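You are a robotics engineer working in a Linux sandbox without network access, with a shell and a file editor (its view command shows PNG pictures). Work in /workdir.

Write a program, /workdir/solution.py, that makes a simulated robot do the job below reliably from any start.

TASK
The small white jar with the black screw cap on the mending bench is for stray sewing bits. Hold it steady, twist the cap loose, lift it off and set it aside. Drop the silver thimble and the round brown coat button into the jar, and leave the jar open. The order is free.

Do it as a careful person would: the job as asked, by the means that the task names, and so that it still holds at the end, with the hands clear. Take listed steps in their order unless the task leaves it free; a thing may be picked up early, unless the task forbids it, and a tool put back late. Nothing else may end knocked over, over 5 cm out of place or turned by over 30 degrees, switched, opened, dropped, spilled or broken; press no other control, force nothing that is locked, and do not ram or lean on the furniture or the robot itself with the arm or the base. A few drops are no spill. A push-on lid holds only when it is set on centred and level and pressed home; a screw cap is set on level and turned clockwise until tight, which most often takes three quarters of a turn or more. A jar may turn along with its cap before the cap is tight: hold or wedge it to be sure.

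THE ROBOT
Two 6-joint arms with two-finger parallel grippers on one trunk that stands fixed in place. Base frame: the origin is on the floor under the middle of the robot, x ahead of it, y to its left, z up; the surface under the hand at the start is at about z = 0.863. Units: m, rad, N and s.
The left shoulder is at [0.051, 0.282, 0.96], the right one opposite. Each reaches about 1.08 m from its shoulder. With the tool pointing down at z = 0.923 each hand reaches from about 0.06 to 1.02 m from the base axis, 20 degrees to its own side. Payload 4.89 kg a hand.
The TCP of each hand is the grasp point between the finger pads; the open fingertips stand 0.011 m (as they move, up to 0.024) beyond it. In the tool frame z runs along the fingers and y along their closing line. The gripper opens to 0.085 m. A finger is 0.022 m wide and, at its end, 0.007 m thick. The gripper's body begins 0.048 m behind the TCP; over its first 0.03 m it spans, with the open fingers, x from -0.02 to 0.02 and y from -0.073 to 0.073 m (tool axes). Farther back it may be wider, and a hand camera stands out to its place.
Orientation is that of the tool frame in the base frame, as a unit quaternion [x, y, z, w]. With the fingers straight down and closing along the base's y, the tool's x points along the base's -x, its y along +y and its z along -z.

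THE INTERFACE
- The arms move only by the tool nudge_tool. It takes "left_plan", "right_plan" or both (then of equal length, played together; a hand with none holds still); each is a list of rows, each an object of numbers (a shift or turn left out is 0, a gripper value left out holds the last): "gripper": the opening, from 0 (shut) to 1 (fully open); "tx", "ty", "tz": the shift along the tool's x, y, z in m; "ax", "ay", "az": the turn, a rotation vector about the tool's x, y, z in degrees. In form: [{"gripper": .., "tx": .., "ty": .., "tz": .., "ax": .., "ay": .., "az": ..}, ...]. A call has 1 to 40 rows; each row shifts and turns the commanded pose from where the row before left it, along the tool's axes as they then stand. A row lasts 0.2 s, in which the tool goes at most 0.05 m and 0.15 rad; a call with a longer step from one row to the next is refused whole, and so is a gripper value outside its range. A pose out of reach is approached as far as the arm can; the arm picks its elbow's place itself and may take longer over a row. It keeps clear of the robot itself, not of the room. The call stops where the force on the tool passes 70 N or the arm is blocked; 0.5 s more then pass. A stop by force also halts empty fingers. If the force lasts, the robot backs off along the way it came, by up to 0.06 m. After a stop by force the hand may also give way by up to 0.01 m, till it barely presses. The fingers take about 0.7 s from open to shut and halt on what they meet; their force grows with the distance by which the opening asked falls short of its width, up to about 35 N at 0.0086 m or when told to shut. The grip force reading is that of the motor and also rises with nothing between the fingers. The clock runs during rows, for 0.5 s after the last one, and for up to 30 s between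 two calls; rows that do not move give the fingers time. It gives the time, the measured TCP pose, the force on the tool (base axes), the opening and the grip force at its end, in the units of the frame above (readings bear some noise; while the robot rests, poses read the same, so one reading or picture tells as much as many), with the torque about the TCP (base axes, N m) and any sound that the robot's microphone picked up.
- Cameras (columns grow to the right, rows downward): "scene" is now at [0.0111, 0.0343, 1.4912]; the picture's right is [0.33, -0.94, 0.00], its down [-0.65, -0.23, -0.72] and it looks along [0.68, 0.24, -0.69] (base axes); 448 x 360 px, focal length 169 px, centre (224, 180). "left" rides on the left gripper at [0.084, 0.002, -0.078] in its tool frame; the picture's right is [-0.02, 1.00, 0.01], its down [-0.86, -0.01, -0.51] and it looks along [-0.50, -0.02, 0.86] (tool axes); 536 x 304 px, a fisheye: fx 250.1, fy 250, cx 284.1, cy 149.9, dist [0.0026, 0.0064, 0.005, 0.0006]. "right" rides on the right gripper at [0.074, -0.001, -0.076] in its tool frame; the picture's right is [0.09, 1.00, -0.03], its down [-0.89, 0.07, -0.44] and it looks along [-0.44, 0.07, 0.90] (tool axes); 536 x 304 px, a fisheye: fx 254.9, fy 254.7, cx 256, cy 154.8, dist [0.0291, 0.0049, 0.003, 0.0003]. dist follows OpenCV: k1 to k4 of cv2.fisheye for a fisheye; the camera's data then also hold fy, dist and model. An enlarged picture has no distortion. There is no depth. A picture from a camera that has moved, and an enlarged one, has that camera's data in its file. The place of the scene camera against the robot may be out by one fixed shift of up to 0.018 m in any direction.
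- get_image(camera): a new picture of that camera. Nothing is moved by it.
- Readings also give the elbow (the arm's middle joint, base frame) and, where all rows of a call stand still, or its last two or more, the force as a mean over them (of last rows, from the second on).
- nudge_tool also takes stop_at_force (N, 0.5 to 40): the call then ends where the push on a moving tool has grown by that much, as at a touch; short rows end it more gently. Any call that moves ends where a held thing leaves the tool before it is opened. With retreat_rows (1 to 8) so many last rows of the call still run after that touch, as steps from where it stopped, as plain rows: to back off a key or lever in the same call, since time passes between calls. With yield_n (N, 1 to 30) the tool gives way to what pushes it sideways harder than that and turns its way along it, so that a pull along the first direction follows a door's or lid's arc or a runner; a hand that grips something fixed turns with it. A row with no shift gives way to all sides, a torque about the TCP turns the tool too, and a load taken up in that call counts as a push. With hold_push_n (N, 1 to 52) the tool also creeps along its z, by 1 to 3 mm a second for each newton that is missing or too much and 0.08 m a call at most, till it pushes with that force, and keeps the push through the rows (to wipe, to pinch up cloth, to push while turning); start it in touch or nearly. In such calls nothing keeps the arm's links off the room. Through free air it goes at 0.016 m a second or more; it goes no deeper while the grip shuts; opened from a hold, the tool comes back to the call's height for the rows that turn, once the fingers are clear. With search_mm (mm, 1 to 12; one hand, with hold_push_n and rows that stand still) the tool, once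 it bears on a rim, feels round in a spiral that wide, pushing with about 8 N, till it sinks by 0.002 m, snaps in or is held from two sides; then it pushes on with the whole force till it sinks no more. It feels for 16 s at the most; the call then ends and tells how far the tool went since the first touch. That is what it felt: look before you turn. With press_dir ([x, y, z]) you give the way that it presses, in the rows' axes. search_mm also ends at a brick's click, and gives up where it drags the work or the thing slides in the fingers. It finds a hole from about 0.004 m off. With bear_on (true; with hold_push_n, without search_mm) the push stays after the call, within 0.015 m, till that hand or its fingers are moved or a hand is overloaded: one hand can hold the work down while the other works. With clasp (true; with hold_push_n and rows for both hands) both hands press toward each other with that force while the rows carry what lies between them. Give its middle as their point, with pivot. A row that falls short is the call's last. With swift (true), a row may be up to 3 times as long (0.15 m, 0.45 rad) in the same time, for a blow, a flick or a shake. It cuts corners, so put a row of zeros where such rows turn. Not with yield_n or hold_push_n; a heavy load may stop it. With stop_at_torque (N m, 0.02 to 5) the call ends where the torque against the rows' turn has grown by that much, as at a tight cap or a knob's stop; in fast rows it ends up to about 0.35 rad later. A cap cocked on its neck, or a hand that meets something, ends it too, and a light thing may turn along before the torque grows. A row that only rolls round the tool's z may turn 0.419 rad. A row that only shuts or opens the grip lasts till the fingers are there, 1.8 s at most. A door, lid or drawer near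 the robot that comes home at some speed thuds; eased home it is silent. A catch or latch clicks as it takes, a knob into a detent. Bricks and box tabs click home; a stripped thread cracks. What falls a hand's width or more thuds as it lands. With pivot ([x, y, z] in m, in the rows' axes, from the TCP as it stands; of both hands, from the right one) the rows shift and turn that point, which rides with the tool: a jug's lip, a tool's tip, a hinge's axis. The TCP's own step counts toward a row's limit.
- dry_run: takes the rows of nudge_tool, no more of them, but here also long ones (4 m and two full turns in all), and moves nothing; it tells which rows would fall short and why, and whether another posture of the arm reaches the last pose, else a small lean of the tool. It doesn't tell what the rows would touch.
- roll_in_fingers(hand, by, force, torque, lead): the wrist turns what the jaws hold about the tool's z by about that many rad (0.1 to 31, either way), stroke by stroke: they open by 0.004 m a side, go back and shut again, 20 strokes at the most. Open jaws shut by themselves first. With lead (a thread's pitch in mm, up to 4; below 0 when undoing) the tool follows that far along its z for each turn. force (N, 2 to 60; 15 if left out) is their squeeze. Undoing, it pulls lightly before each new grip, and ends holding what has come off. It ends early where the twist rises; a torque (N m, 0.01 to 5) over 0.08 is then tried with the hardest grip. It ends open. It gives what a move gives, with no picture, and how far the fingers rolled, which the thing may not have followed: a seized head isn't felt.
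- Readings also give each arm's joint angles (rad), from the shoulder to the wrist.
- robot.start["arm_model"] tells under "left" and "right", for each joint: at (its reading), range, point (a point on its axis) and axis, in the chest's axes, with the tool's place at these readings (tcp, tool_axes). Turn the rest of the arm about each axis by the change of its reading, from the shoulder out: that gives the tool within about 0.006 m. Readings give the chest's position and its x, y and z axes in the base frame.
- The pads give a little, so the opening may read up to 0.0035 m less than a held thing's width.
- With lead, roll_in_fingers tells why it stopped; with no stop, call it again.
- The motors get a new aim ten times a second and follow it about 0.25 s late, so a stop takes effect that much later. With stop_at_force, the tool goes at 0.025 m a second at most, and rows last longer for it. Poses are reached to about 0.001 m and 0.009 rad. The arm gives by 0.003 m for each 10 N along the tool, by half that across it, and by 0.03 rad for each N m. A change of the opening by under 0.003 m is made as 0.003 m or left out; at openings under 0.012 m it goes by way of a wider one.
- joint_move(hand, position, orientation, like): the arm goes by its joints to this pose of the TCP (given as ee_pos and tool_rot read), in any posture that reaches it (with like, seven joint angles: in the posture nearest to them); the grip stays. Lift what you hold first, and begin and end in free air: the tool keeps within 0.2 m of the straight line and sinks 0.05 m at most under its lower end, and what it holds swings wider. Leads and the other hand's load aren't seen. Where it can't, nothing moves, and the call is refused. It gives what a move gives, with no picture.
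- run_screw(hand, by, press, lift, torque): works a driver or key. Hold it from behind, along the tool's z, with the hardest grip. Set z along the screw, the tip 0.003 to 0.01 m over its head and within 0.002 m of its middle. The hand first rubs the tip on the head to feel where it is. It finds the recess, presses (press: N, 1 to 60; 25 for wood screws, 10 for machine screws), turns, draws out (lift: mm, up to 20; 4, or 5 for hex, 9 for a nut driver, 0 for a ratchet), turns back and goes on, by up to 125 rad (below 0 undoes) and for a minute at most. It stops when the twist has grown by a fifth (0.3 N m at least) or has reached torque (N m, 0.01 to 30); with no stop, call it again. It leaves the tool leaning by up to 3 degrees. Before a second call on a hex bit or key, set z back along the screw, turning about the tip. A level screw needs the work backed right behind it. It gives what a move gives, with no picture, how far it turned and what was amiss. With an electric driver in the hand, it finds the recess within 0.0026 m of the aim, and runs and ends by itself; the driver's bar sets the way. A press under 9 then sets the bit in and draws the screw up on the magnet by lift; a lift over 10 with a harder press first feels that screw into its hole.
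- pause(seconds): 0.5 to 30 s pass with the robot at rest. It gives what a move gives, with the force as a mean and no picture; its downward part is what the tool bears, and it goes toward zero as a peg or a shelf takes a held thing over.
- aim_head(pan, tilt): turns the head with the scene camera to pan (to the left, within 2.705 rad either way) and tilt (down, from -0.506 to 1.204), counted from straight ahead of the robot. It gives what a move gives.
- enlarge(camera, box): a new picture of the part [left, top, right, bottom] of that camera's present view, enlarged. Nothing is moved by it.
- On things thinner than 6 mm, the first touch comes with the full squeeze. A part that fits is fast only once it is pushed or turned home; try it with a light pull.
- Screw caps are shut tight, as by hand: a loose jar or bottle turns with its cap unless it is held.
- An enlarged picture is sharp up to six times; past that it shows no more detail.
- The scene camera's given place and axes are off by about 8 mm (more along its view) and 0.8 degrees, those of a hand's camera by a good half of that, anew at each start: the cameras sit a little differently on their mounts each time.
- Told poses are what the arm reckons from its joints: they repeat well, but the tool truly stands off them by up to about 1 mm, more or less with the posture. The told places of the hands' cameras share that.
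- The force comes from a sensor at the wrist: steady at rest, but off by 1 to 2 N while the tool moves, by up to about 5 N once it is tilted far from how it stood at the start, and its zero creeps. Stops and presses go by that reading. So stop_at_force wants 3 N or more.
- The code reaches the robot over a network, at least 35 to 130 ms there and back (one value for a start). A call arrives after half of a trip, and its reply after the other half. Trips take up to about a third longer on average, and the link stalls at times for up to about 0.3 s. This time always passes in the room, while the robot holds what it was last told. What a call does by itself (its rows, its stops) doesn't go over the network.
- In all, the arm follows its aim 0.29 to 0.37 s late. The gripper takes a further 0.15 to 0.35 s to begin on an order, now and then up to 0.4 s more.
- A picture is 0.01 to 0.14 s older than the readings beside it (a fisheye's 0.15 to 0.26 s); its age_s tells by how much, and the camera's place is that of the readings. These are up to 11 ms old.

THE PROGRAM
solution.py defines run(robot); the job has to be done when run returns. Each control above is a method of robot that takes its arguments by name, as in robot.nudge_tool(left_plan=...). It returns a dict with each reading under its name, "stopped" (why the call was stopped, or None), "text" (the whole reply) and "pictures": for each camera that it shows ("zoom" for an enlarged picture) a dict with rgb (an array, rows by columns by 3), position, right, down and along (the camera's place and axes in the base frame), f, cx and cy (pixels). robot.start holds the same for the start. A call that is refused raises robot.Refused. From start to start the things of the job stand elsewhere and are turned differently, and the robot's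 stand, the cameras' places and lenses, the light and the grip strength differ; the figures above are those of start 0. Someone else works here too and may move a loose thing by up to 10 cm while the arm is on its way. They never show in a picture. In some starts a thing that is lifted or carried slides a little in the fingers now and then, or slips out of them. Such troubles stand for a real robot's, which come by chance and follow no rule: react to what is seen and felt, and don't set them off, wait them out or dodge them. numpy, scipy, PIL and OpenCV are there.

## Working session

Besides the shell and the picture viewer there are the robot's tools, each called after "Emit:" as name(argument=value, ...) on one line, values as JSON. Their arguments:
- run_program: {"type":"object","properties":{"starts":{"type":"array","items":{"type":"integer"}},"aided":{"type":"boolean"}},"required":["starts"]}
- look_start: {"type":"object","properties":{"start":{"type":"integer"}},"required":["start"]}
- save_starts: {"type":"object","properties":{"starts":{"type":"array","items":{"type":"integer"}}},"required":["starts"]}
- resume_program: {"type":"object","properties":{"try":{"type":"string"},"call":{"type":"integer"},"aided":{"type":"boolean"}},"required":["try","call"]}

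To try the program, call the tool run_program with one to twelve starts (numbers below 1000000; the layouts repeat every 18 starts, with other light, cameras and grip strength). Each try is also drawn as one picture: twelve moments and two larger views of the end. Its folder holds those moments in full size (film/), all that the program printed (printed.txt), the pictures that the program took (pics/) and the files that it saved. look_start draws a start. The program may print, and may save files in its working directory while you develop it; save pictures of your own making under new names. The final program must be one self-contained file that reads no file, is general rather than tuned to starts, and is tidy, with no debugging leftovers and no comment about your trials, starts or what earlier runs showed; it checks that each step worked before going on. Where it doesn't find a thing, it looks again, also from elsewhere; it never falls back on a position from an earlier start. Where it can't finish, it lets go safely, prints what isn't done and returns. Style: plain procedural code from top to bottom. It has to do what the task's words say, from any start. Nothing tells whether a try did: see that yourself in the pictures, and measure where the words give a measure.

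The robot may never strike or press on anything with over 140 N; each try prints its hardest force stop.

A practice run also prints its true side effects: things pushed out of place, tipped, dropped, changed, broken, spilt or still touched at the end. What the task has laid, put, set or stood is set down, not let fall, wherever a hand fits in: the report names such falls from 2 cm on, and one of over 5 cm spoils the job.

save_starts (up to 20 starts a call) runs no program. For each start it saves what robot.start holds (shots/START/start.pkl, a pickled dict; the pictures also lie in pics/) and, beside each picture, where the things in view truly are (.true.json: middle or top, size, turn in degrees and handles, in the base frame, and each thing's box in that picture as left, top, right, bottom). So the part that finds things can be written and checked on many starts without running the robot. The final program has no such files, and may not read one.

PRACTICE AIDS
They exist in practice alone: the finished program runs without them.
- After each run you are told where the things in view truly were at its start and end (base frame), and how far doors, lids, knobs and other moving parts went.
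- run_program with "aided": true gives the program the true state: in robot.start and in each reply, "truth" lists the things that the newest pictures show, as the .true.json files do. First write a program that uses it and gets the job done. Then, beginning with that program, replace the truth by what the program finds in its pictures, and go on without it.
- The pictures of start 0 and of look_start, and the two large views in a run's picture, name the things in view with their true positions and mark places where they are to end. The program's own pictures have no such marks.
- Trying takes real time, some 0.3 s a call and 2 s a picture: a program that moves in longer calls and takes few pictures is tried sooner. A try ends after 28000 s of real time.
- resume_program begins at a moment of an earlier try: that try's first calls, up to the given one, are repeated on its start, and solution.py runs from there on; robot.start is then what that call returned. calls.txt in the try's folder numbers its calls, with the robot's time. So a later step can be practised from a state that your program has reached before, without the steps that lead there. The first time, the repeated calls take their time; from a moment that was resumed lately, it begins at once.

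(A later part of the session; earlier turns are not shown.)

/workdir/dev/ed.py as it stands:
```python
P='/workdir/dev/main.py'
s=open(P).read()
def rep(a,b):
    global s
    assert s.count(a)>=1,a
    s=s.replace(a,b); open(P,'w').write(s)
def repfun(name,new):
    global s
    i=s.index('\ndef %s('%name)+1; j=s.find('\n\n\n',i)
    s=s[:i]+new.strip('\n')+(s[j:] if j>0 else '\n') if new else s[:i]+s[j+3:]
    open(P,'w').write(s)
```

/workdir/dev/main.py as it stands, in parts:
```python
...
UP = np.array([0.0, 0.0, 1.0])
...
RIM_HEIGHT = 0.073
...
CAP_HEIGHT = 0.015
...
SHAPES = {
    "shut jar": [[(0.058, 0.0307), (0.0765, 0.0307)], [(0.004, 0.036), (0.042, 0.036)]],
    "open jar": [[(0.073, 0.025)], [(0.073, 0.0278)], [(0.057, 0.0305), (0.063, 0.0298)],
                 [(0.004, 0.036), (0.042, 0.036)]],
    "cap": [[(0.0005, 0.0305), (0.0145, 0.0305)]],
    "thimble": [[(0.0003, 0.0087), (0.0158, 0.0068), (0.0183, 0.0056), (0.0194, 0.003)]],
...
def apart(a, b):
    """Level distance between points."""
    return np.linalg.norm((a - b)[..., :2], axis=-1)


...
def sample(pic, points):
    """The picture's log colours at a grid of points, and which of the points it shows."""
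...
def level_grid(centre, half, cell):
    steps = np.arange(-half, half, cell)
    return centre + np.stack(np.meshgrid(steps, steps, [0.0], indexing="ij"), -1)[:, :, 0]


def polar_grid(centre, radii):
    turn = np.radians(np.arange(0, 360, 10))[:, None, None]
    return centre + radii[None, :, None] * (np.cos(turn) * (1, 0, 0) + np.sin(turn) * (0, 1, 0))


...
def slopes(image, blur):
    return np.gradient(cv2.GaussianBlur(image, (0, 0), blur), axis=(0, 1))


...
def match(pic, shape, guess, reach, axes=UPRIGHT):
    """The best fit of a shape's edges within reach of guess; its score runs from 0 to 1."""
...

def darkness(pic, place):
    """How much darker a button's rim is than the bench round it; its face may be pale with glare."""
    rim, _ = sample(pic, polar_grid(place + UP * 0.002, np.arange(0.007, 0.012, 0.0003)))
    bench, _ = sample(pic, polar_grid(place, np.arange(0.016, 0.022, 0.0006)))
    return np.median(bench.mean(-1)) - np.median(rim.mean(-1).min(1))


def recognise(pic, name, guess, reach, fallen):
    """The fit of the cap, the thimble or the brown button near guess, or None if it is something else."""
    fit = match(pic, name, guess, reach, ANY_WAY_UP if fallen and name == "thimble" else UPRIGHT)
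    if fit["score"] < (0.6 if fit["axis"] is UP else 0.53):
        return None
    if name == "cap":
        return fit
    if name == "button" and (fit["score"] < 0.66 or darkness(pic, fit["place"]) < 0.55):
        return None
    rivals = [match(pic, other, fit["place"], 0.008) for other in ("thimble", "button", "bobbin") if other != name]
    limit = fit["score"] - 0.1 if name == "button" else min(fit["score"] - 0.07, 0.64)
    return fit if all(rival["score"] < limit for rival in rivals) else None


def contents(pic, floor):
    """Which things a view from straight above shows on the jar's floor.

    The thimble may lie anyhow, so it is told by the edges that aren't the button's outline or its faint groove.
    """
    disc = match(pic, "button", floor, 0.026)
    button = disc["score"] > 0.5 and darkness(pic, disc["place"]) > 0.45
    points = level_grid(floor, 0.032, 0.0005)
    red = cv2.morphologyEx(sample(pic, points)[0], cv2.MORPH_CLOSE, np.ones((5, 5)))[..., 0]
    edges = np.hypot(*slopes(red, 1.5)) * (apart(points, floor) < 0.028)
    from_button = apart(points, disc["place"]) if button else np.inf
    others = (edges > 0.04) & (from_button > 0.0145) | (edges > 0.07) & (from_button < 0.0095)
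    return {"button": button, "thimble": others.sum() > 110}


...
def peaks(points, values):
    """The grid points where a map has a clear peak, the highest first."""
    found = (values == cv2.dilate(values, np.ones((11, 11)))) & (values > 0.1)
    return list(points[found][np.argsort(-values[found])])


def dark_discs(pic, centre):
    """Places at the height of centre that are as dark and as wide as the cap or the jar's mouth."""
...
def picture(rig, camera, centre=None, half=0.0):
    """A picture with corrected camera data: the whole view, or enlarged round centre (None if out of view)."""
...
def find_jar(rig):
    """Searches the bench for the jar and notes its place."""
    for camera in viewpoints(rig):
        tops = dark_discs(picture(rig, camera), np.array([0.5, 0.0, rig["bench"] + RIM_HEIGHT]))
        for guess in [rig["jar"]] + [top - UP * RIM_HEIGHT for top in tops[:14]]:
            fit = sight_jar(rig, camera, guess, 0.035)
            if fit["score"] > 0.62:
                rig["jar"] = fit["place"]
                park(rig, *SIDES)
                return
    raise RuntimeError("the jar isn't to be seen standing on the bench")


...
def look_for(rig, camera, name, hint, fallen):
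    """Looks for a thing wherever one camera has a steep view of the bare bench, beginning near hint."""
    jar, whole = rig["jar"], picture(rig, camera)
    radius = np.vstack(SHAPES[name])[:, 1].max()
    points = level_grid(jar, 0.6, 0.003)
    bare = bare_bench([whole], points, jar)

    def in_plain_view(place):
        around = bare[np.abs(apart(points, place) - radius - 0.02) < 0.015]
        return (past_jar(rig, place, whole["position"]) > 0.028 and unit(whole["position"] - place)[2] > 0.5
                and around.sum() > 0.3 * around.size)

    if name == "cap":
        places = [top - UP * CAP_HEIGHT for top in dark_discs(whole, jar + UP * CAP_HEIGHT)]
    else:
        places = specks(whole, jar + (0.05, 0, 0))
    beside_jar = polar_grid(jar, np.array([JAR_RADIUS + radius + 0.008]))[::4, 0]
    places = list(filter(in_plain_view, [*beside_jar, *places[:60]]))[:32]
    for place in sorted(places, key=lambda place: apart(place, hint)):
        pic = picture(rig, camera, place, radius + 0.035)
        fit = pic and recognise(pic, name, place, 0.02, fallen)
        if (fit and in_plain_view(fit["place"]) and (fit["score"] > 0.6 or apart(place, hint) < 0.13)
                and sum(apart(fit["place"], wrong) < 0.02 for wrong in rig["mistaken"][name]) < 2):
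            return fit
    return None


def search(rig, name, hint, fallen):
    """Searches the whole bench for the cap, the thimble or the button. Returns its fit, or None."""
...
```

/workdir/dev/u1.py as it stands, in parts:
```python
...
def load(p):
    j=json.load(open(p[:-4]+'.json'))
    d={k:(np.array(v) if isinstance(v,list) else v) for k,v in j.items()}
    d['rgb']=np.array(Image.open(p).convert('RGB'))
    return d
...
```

```bash
cd /workdir; cat > dev/u3.py <<'EOF'
import sys,pickle,re,time
sys.path.insert(0,'/workdir/dev')
from u1 import *
from main import *
def new(pic, centre, lim=0.05, pw=4, k=3, R=9.5):
    points = level_grid(centre, 0.48, 0.003)
    image, shown = sample(pic, points)
    gx, gy = slopes(image[..., 0], 1.0)
    size = np.hypot(gx, gy) + 1e-6
    votes = []
    for a in np.radians(np.arange(0, 360, 15)):
        outward = np.maximum(gx * np.cos(a) + gy * np.sin(a), 0) / size
        edge = cv2.dilate(outward ** pw * np.minimum(size / lim, 1) * shown, np.ones((k, k)))
        votes.append(np.roll(edge, (-round(R * np.cos(a)), -round(R * np.sin(a))), (0, 1)))
    v=np.mean(votes, axis=0)
    found = (v == cv2.dilate(v, np.ones((21, 21)))) & (v > 0.1)
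    o=np.argsort(-v[found])
    return list(points[found][o]), v[found][o]
def rank(tops,j,tol=0.05):
    for i,t in enumerate(tops):
        if apart(t,j)<tol: return i
    return 99
if __name__=="__main__":
    J,S=pickle.load(open('/workdir/dev/jarset.pkl','rb'))
    c=np.array([0.5,0,0.863+M.RIM_HEIGHT])
    P=[(load(p),s,j) for p,s,j in S]
    for kw in (dict(),dict(lim=0.1),dict(lim=0.1,pw=8),dict(lim=0.03,pw=8),dict(pw=8,R=10)):
        t0=time.time(); R=[]; mg=[]
        for pic,s,j in P:
            tops,v=new(pic,c,**kw); r=rank(tops,j); R.append(r); mg.append((v[r] if r<99 else 0, max(x for i,x in enumerate(v) if i!=r)))
        mg=np.array(mg)
        print(kw,np.bincount(R)[:8],max(R),'min own',mg[:,0].min().round(2),'max other',mg[:,1].max().round(2),'t',round((time.time()-t0)/len(P),3))
        print('   112:',[(os.path.basename(p)[:5],rank(new(load(p),c,**kw)[0],J[4])) for p in sorted(glob.glob('/workdir/runs/020_start112/pics/*.png')) if 'zoom' not in p])
EOF
python dev/u3.py; python - <<'EOF'
from PIL import Image
import numpy as np, cv2
D='/workdir/runs/020_start112/pics/'
b=[np.array(Image.open(D+n+'.png').convert('RGB')) for n in ('022_right','063_left','075_right','101_right')]
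Image.fromarray(np.hstack([np.vstack(b[:2]),np.vstack(b[2:])])).save('/workdir/dev/m2.png')
EOF
```

```text
{} [55  1] 1 min own 0.82 max other 0.93 t 0.051
   112: [('000_l', 27), ('000_r', 99), ('000_s', 0), ('003_s', 0), ('006_s', 0), ('022_r', 0), ('027_l', 2), ('038_l', 99), ('050_l', 99), ('063_l', 2), ('075_r', 35), ('088_r', 62), ('101_r', 1)]
{'lim': 0.1} [56] 0 min own 0.79 max other 0.81 t 0.051
   112: [('000_l', 9), ('000_r', 99), ('000_s', 0), ('003_s', 0), ('006_s', 0), ('022_r', 0), ('027_l', 0), ('038_l', 99), ('050_l', 99), ('063_l', 0), ('075_r', 33), ('088_r', 64), ('101_r', 0)]
{'lim': 0.1, 'pw': 8} [56] 0 min own 0.72 max other 0.78 t 0.052
   112: [('000_l', 8), ('000_r', 99), ('000_s', 0), ('003_s', 0), ('006_s', 0), ('022_r', 0), ('027_l', 0), ('038_l', 59), ('050_l', 99), ('063_l', 0), ('075_r', 36), ('088_r', 64), ('101_r', 0)]
{'lim': 0.03, 'pw': 8} [55  1] 1 min own 0.81 max other 0.93 t 0.051
   112: [('000_l', 25), ('000_r', 99), ('000_s', 0), ('003_s', 0), ('006_s', 0), ('022_r', 2), ('027_l', 4), ('038_l', 99), ('050_l', 99), ('063_l', 1), ('075_r', 30), ('088_r', 74), ('101_r', 3)]
{'pw': 8, 'R': 10} [56] 0 min own 0.89 max other 0.86 t 0.052
   112: [('000_l', 23), ('000_r', 99), ('000_s', 0), ('003_s', 0), ('006_s', 0), ('022_r', 0), ('027_l', 0), ('038_l', 60), ('050_l', 99), ('063_l', 0), ('075_r', 38), ('088_r', 99), ('101_r', 0)]
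```

View /workdir/dev/m2.png

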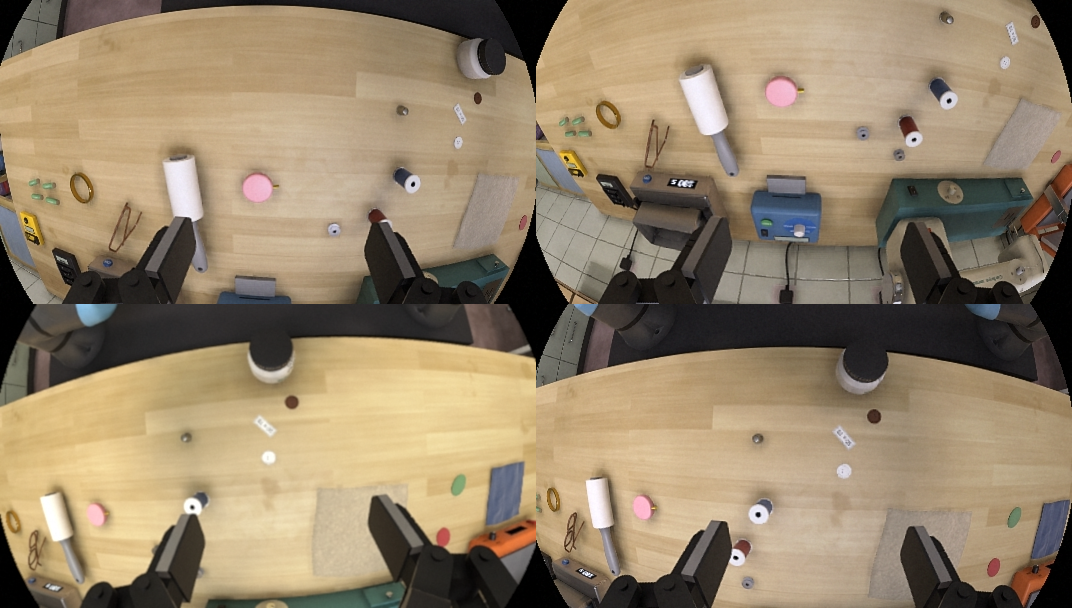

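```bash
cd /workdir; cat > dev/u4.py <<'EOF'
from u3 import *
E={108:([0.394,0.01],[0.394,-0.12],0.864),109:([0.321,-0.022],[0.315,-0.151],0.852),110:([0.269,-0.009],[0.34,-0.118],0.854),111:([0.276,0.038],[0.317,-0.086],0.855),
113:([0.614,-0.11],[0.588,-0.238],0.856),114:([0.373,-0.112],[0.372,-0.242],0.869),115:([0.384,-0.046],[0.387,-0.173],0.868),116:([0.393,-0.001],[0.398,-0.132],0.86),117:([0.364,0.016],[0.364,-0.117],0.868),118:([0.599,-0.015],[0.538,-0.128],0.851),119:([0.4,-0.04],[0.373,-0.166],0.867)}
for s,(j,c,b) in E.items():
    j=np.r_[j,b]; c=np.r_[c,b]
    ps=[p for p in sorted(glob.glob(f'/workdir/runs/020_start{s}/pics/*.png')) if 'zoom' not in p and int(os.path.basename(p)[:3])>90]
    out=[]
    for p in ps:
        pic=load(p)
        if pic['position'][2]<1.3: continue
        o=[rank(dark_discs(pic,np.array([0.5,0,b+RIM_HEIGHT])),j),rank(dark_discs(pic,j+UP*CAP_HEIGHT),c)]
        for kw in (dict(lim=0.1,pw=8,R=10),dict(lim=0.1,pw=8,R=9.5),dict(lim=0.1,pw=8,R=9,k=5)):
            o+=[rank(new(pic,np.array([0.5,0,b+RIM_HEIGHT]),**kw)[0],j),rank(new(pic,j+UP*CAP_HEIGHT,**kw)[0],c)]
        out.append(o)
    out=np.array(out)
    print(s,len(out),'share with rank<3:',(out<3).mean(0).round(2),'rank<14',(out<14).mean(0).round(2))
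EOF
cd dev; time python u4.py
```

```text
108 9 share with rank<3: [0.78 1.   1.   1.   1.   1.   1.   1.  ] rank<14 [1. 1. 1. 1. 1. 1. 1. 1.]
109 4 share with rank<3: [0.75 1.   1.   1.   1.   1.   1.   1.  ] rank<14 [1. 1. 1. 1. 1. 1. 1. 1.]
110 6 share with rank<3: [0.67 1.   1.   1.   1.   1.   1.   1.  ] rank<14 [1. 1. 1. 1. 1. 1. 1. 1.]
111 4 share with rank<3: [1. 1. 1. 1. 1. 1. 1. 1.] rank<14 [1. 1. 1. 1. 1. 1. 1. 1.]
113 4 share with rank<3: [1. 1. 1. 1. 1. 1. 1. 1.] rank<14 [1. 1. 1. 1. 1. 1. 1. 1.]
114 4 share with rank<3: [1. 1. 1. 1. 1. 1. 1. 1.] rank<14 [1. 1. 1. 1. 1. 1. 1. 1.]
115 6 share with rank<3: [0.17 1.   1.   1.   1.   1.   0.5  1.  ] rank<14 [1. 1. 1. 1. 1. 1. 1. 1.]
116 4 share with rank<3: [0.75 0.75 1.   1.   1.   1.   0.75 1.  ] rank<14 [0.75 1.   1.   1.   1.   1.   1.   1.  ]
117 4 share with rank<3: [0.75 1.   1.   1.   1.   1.   1.   1.  ] rank<14 [1. 1. 1. 1. 1. 1. 1. 1.]
118 4 share with rank<3: [0.25 1.   1.   1.   1.   1.   1.   1.  ] rank<14 [1. 1. 1. 1. 1. 1. 1. 1.]
119 4 share with rank<3: [0.25 1.   1.   1.   1.   1.   1.   1.  ] rank<14 [1. 1. 1. 1. 1. 1. 1. 1.]
real	0m18.115s
user	0m16.257s
sys	0m2.128s
```

```bash
cd /workdir/dev; python - <<'EOF'
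from ed import *
repfun('dark_discs','''def round_tops(pic, centre):
    """The likeliest places, at the height of centre, of a dark circle as wide as the cap or the jar's mouth."""
    points = level_grid(centre, 0.48, 0.003)
    image, shown = sample(pic, points)
    gx, gy = slopes(image[..., 0], 1.0)
    size = np.hypot(gx, gy) + 1e-6
    votes = []
    for a in np.radians(np.arange(0, 360, 15)):
        outward = np.maximum(gx * np.cos(a) + gy * np.sin(a), 0) / size
        edge = cv2.dilate(outward ** 8 * np.minimum(size / 0.1, 1) * shown, np.ones((3, 3)))
        votes.append(np.roll(edge, (-round(10 * np.cos(a)), -round(10 * np.sin(a))), (0, 1)))
    return peaks(points, np.mean(votes, axis=0))[:12]
''')
rep('''        tops = dark_discs(picture(rig, camera), np.array([0.5, 0.0, rig["bench"] + RIM_HEIGHT]))
        for guess in [rig["jar"]] + [top - UP * RIM_HEIGHT for top in tops[:14]]:''',
'''        tops = round_tops(picture(rig, camera), np.array([0.5, 0.0, rig["bench"] + RIM_HEIGHT]))
        for guess in [rig["jar"]] + [top - UP * RIM_HEIGHT for top in tops]:''')
rep('for top in dark_discs(whole,','for top in round_tops(whole,')
repfun('darkness','''def darkness(pic, fit):
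    """How much darker the rim of a button or cap is than the bench round it; its face may be pale with glare."""
    radius = np.vstack(SHAPES[fit["shape"]])[:, 1].max()
    rim, _ = sample(pic, polar_grid(fit["place"] + UP * 0.002, radius * np.linspace(0.6, 1, 17)))
    bench, _ = sample(pic, polar_grid(fit["place"], radius + np.linspace(0.004, 0.01, 10)))
    return np.median(bench.mean(-1)) - np.median(rim.mean(-1).min(1))
''')
rep('''    if name == "cap":
        return fit
    if name == "button" and (fit["score"] < 0.66 or darkness(pic, fit["place"]) < 0.55):''',
'''    if name == "cap":
        return fit if darkness(pic, fit) > 0.55 else None
    if name == "button" and (fit["score"] < 0.66 or darkness(pic, fit) < 0.55):''')
rep('darkness(pic, disc["place"]) > 0.45','darkness(pic, disc) > 0.45')
EOF
grep -n "ring_values\|dark_discs\|darkness" main.py
cat > u5.py <<'EOF'
from u3 import *
E={108:([0.592,-0.306],[0.394,-0.12],0.864),109:([0.49,-0.414],[0.315,-0.151],0.852),110:([0.59,-0.352],[0.34,-0.118],0.854),111:([0.517,-0.291],[0.317,-0.086],0.855),
114:([0.594,-0.464],[0.372,-0.242],0.869),115:([0.595,-0.414],[0.387,-0.173],0.868),116:([0.49,-0.335],[0.398,-0.132],0.86),117:([0.614,-0.279],[0.364,-0.117],0.868),119:([0.551,-0.299],[0.373,-0.166],0.867)}
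for s,(t,c,b) in E.items():
    ps=[p for p in sorted(glob.glob(f'/workdir/runs/020_start{s}/pics/*scene.png'))]
    pic=load(ps[-2])
    print(s,[(round(f['score'],2),round(float(darkness(pic,f)),2)) for f in (match(pic,'cap',np.r_[p,b],0.03) for p in (t,c))])
for k in sorted(glob.glob('/workdir/runs/*/keep.pkl')):
    if not re.search('/01[3-8]_',k): continue
    try: K=pickle.load(open(k,'rb'))
    except Exception as e: continue
    o=[(round(e[2]['score'],2),round(float(darkness(e[1][0],e[2])),2)) for e in K if e[0]=='rec' and e[1][1]=='cap' and e[2]]
    if o: print(k,o)
EOF
python u5.py
```

```text
179:def darkness(pic, fit):
193:        return fit if darkness(pic, fit) > 0.55 else None
194:    if name == "button" and (fit["score"] < 0.66 or darkness(pic, fit) < 0.55):
207:    button = disc["score"] > 0.5 and darkness(pic, disc) > 0.45
224:def ring_values(values, cells):
257:    return peaks(points, (odd - 1.5 * ring_values(odd, 11)[7]) * on_bench)
108 [(0.35, 0.12), (0.78, 0.8)]
109 [(0.41, 0.12), (0.89, 0.76)]
110 [(0.35, 0.1), (0.77, 0.89)]
111 [(0.48, 0.2), (0.85, 0.52)]
114 [(0.4, 0.13), (0.67, 1.13)]
115 [(0.3, 0.12), (0.82, 0.87)]
116 [(0.41, 0.17), (0.72, 0.97)]
117 [(0.42, 0.19), (0.78, 0.82)]
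119 [(0.28, 0.04), (0.81, 0.86)]
/workdir/runs/016_start13/keep.pkl [(0.78, 0.34), (0.78, 0.34), (0.78, 0.34), (0.87, 1.56), (0.78, 1.6)]
/workdir/runs/016_start14/keep.pkl [(0.81, 0.46), (0.81, 0.49), (0.81, 0.48), (0.78, 0.5), (0.84, 1.61), (0.76, 1.46)]
/workdir/runs/016_start17/keep.pkl [(0.83, 0.91), (0.75, 0.45), (0.85, 1.1), (0.88, 0.6)]
/workdir/runs/017_start19/keep.pkl [(0.75, 1.49), (0.8, 1.5)]
/workdir/runs/017_start21/keep.pkl [(0.65, 1.17), (0.75, 0.82)]
/workdir/runs/017_start25/keep.pkl [(0.79, 1.56), (0.75, 1.0)]
```

```bash
cd /workdir/dev; python - <<'EOF'
from ed import *
rep("return fit if darkness(pic, fit) > 0.55 else None","return fit if darkness(pic, fit) > 0.25 else None")
EOF
python - <<'EOF'
from u3 import *
J,S=pickle.load(open('/workdir/dev/jarset.pkl','rb'))
c=np.array([0.5,0,0.863+M.RIM_HEIGHT])
print(np.bincount([rank(round_tops(load(p),c),j) for p,s,j in S]))
K=pickle.load(open('/workdir/dev/inside.pkl','rb')); print(len(K), [type(x) for x in K[0]])
EOF
cat t8.py | head -30; ls /workdir/runs/020_start109/pics | tail -5
```

```text
[56]
71 [<class 'int'>, <class 'dict'>, <class 'numpy.ndarray'>]
import pickle,glob,sys,numpy as np,cv2
sys.path.insert(0,'dev')
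import main as M
tiles=[]
for d in sorted(sum([glob.glob('runs/%s*'%a) for a in sys.argv[1:]],[])):
    for e in pickle.load(open(d+'/keep.pkl','rb')):
        if e[0]=='inside':
            _,pic,jar,T=e
            im,_=M.sample(pic,M.level_grid(jar+M.UP*0.005,0.04,0.0004))
            t=np.ascontiguousarray(np.clip(np.exp(im)-15,0,255).astype(np.uint8)[:200,:200])
            cv2.putText(t,d[5:],(2,12),0,0.4,(255,255,0))
            tiles.append(t)
while len(tiles)%7: tiles.append(tiles[0]*0)
cv2.imwrite('dev/m1.png',np.vstack([np.hstack(tiles[i:i+7]) for i in range(0,len(tiles),7)])[...,::-1])
196_zoom.png
203_zoom.json
203_zoom.png
204_zoom.json
204_zoom.png
```

```bash
cd /workdir/dev; python - <<'EOF'
import pickle,glob,numpy as np
import main as N, main_v3 as O
K=pickle.load(open('inside.pkl','rb'))
d=0
for k,pic,jar in K:
    a=O.contents(pic,jar+O.UP*0.004); b=N.contents(pic,jar+O.UP*0.004)
    d+= a!=b
print('contents differ',d,'of',len(K))
n=d=0
for f in sorted(glob.glob('/workdir/runs/01[89]*/keep.pkl')):
    for e in pickle.load(open(f,'rb')):
        if e[0]=='rec' and e[1][1]=='button':
            n+=1; d+= bool(O.recognise(*e[1]))!=bool(N.recognise(*e[1]))
print('recognise differ',d,'of',n)
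EOF
cd ..; awk 'length>120 {print FNR": "length}' dev/main.py; cp dev/main.py solution.py
```

```text
contents differ 0 of 71
recognise differ 0 of 451
```

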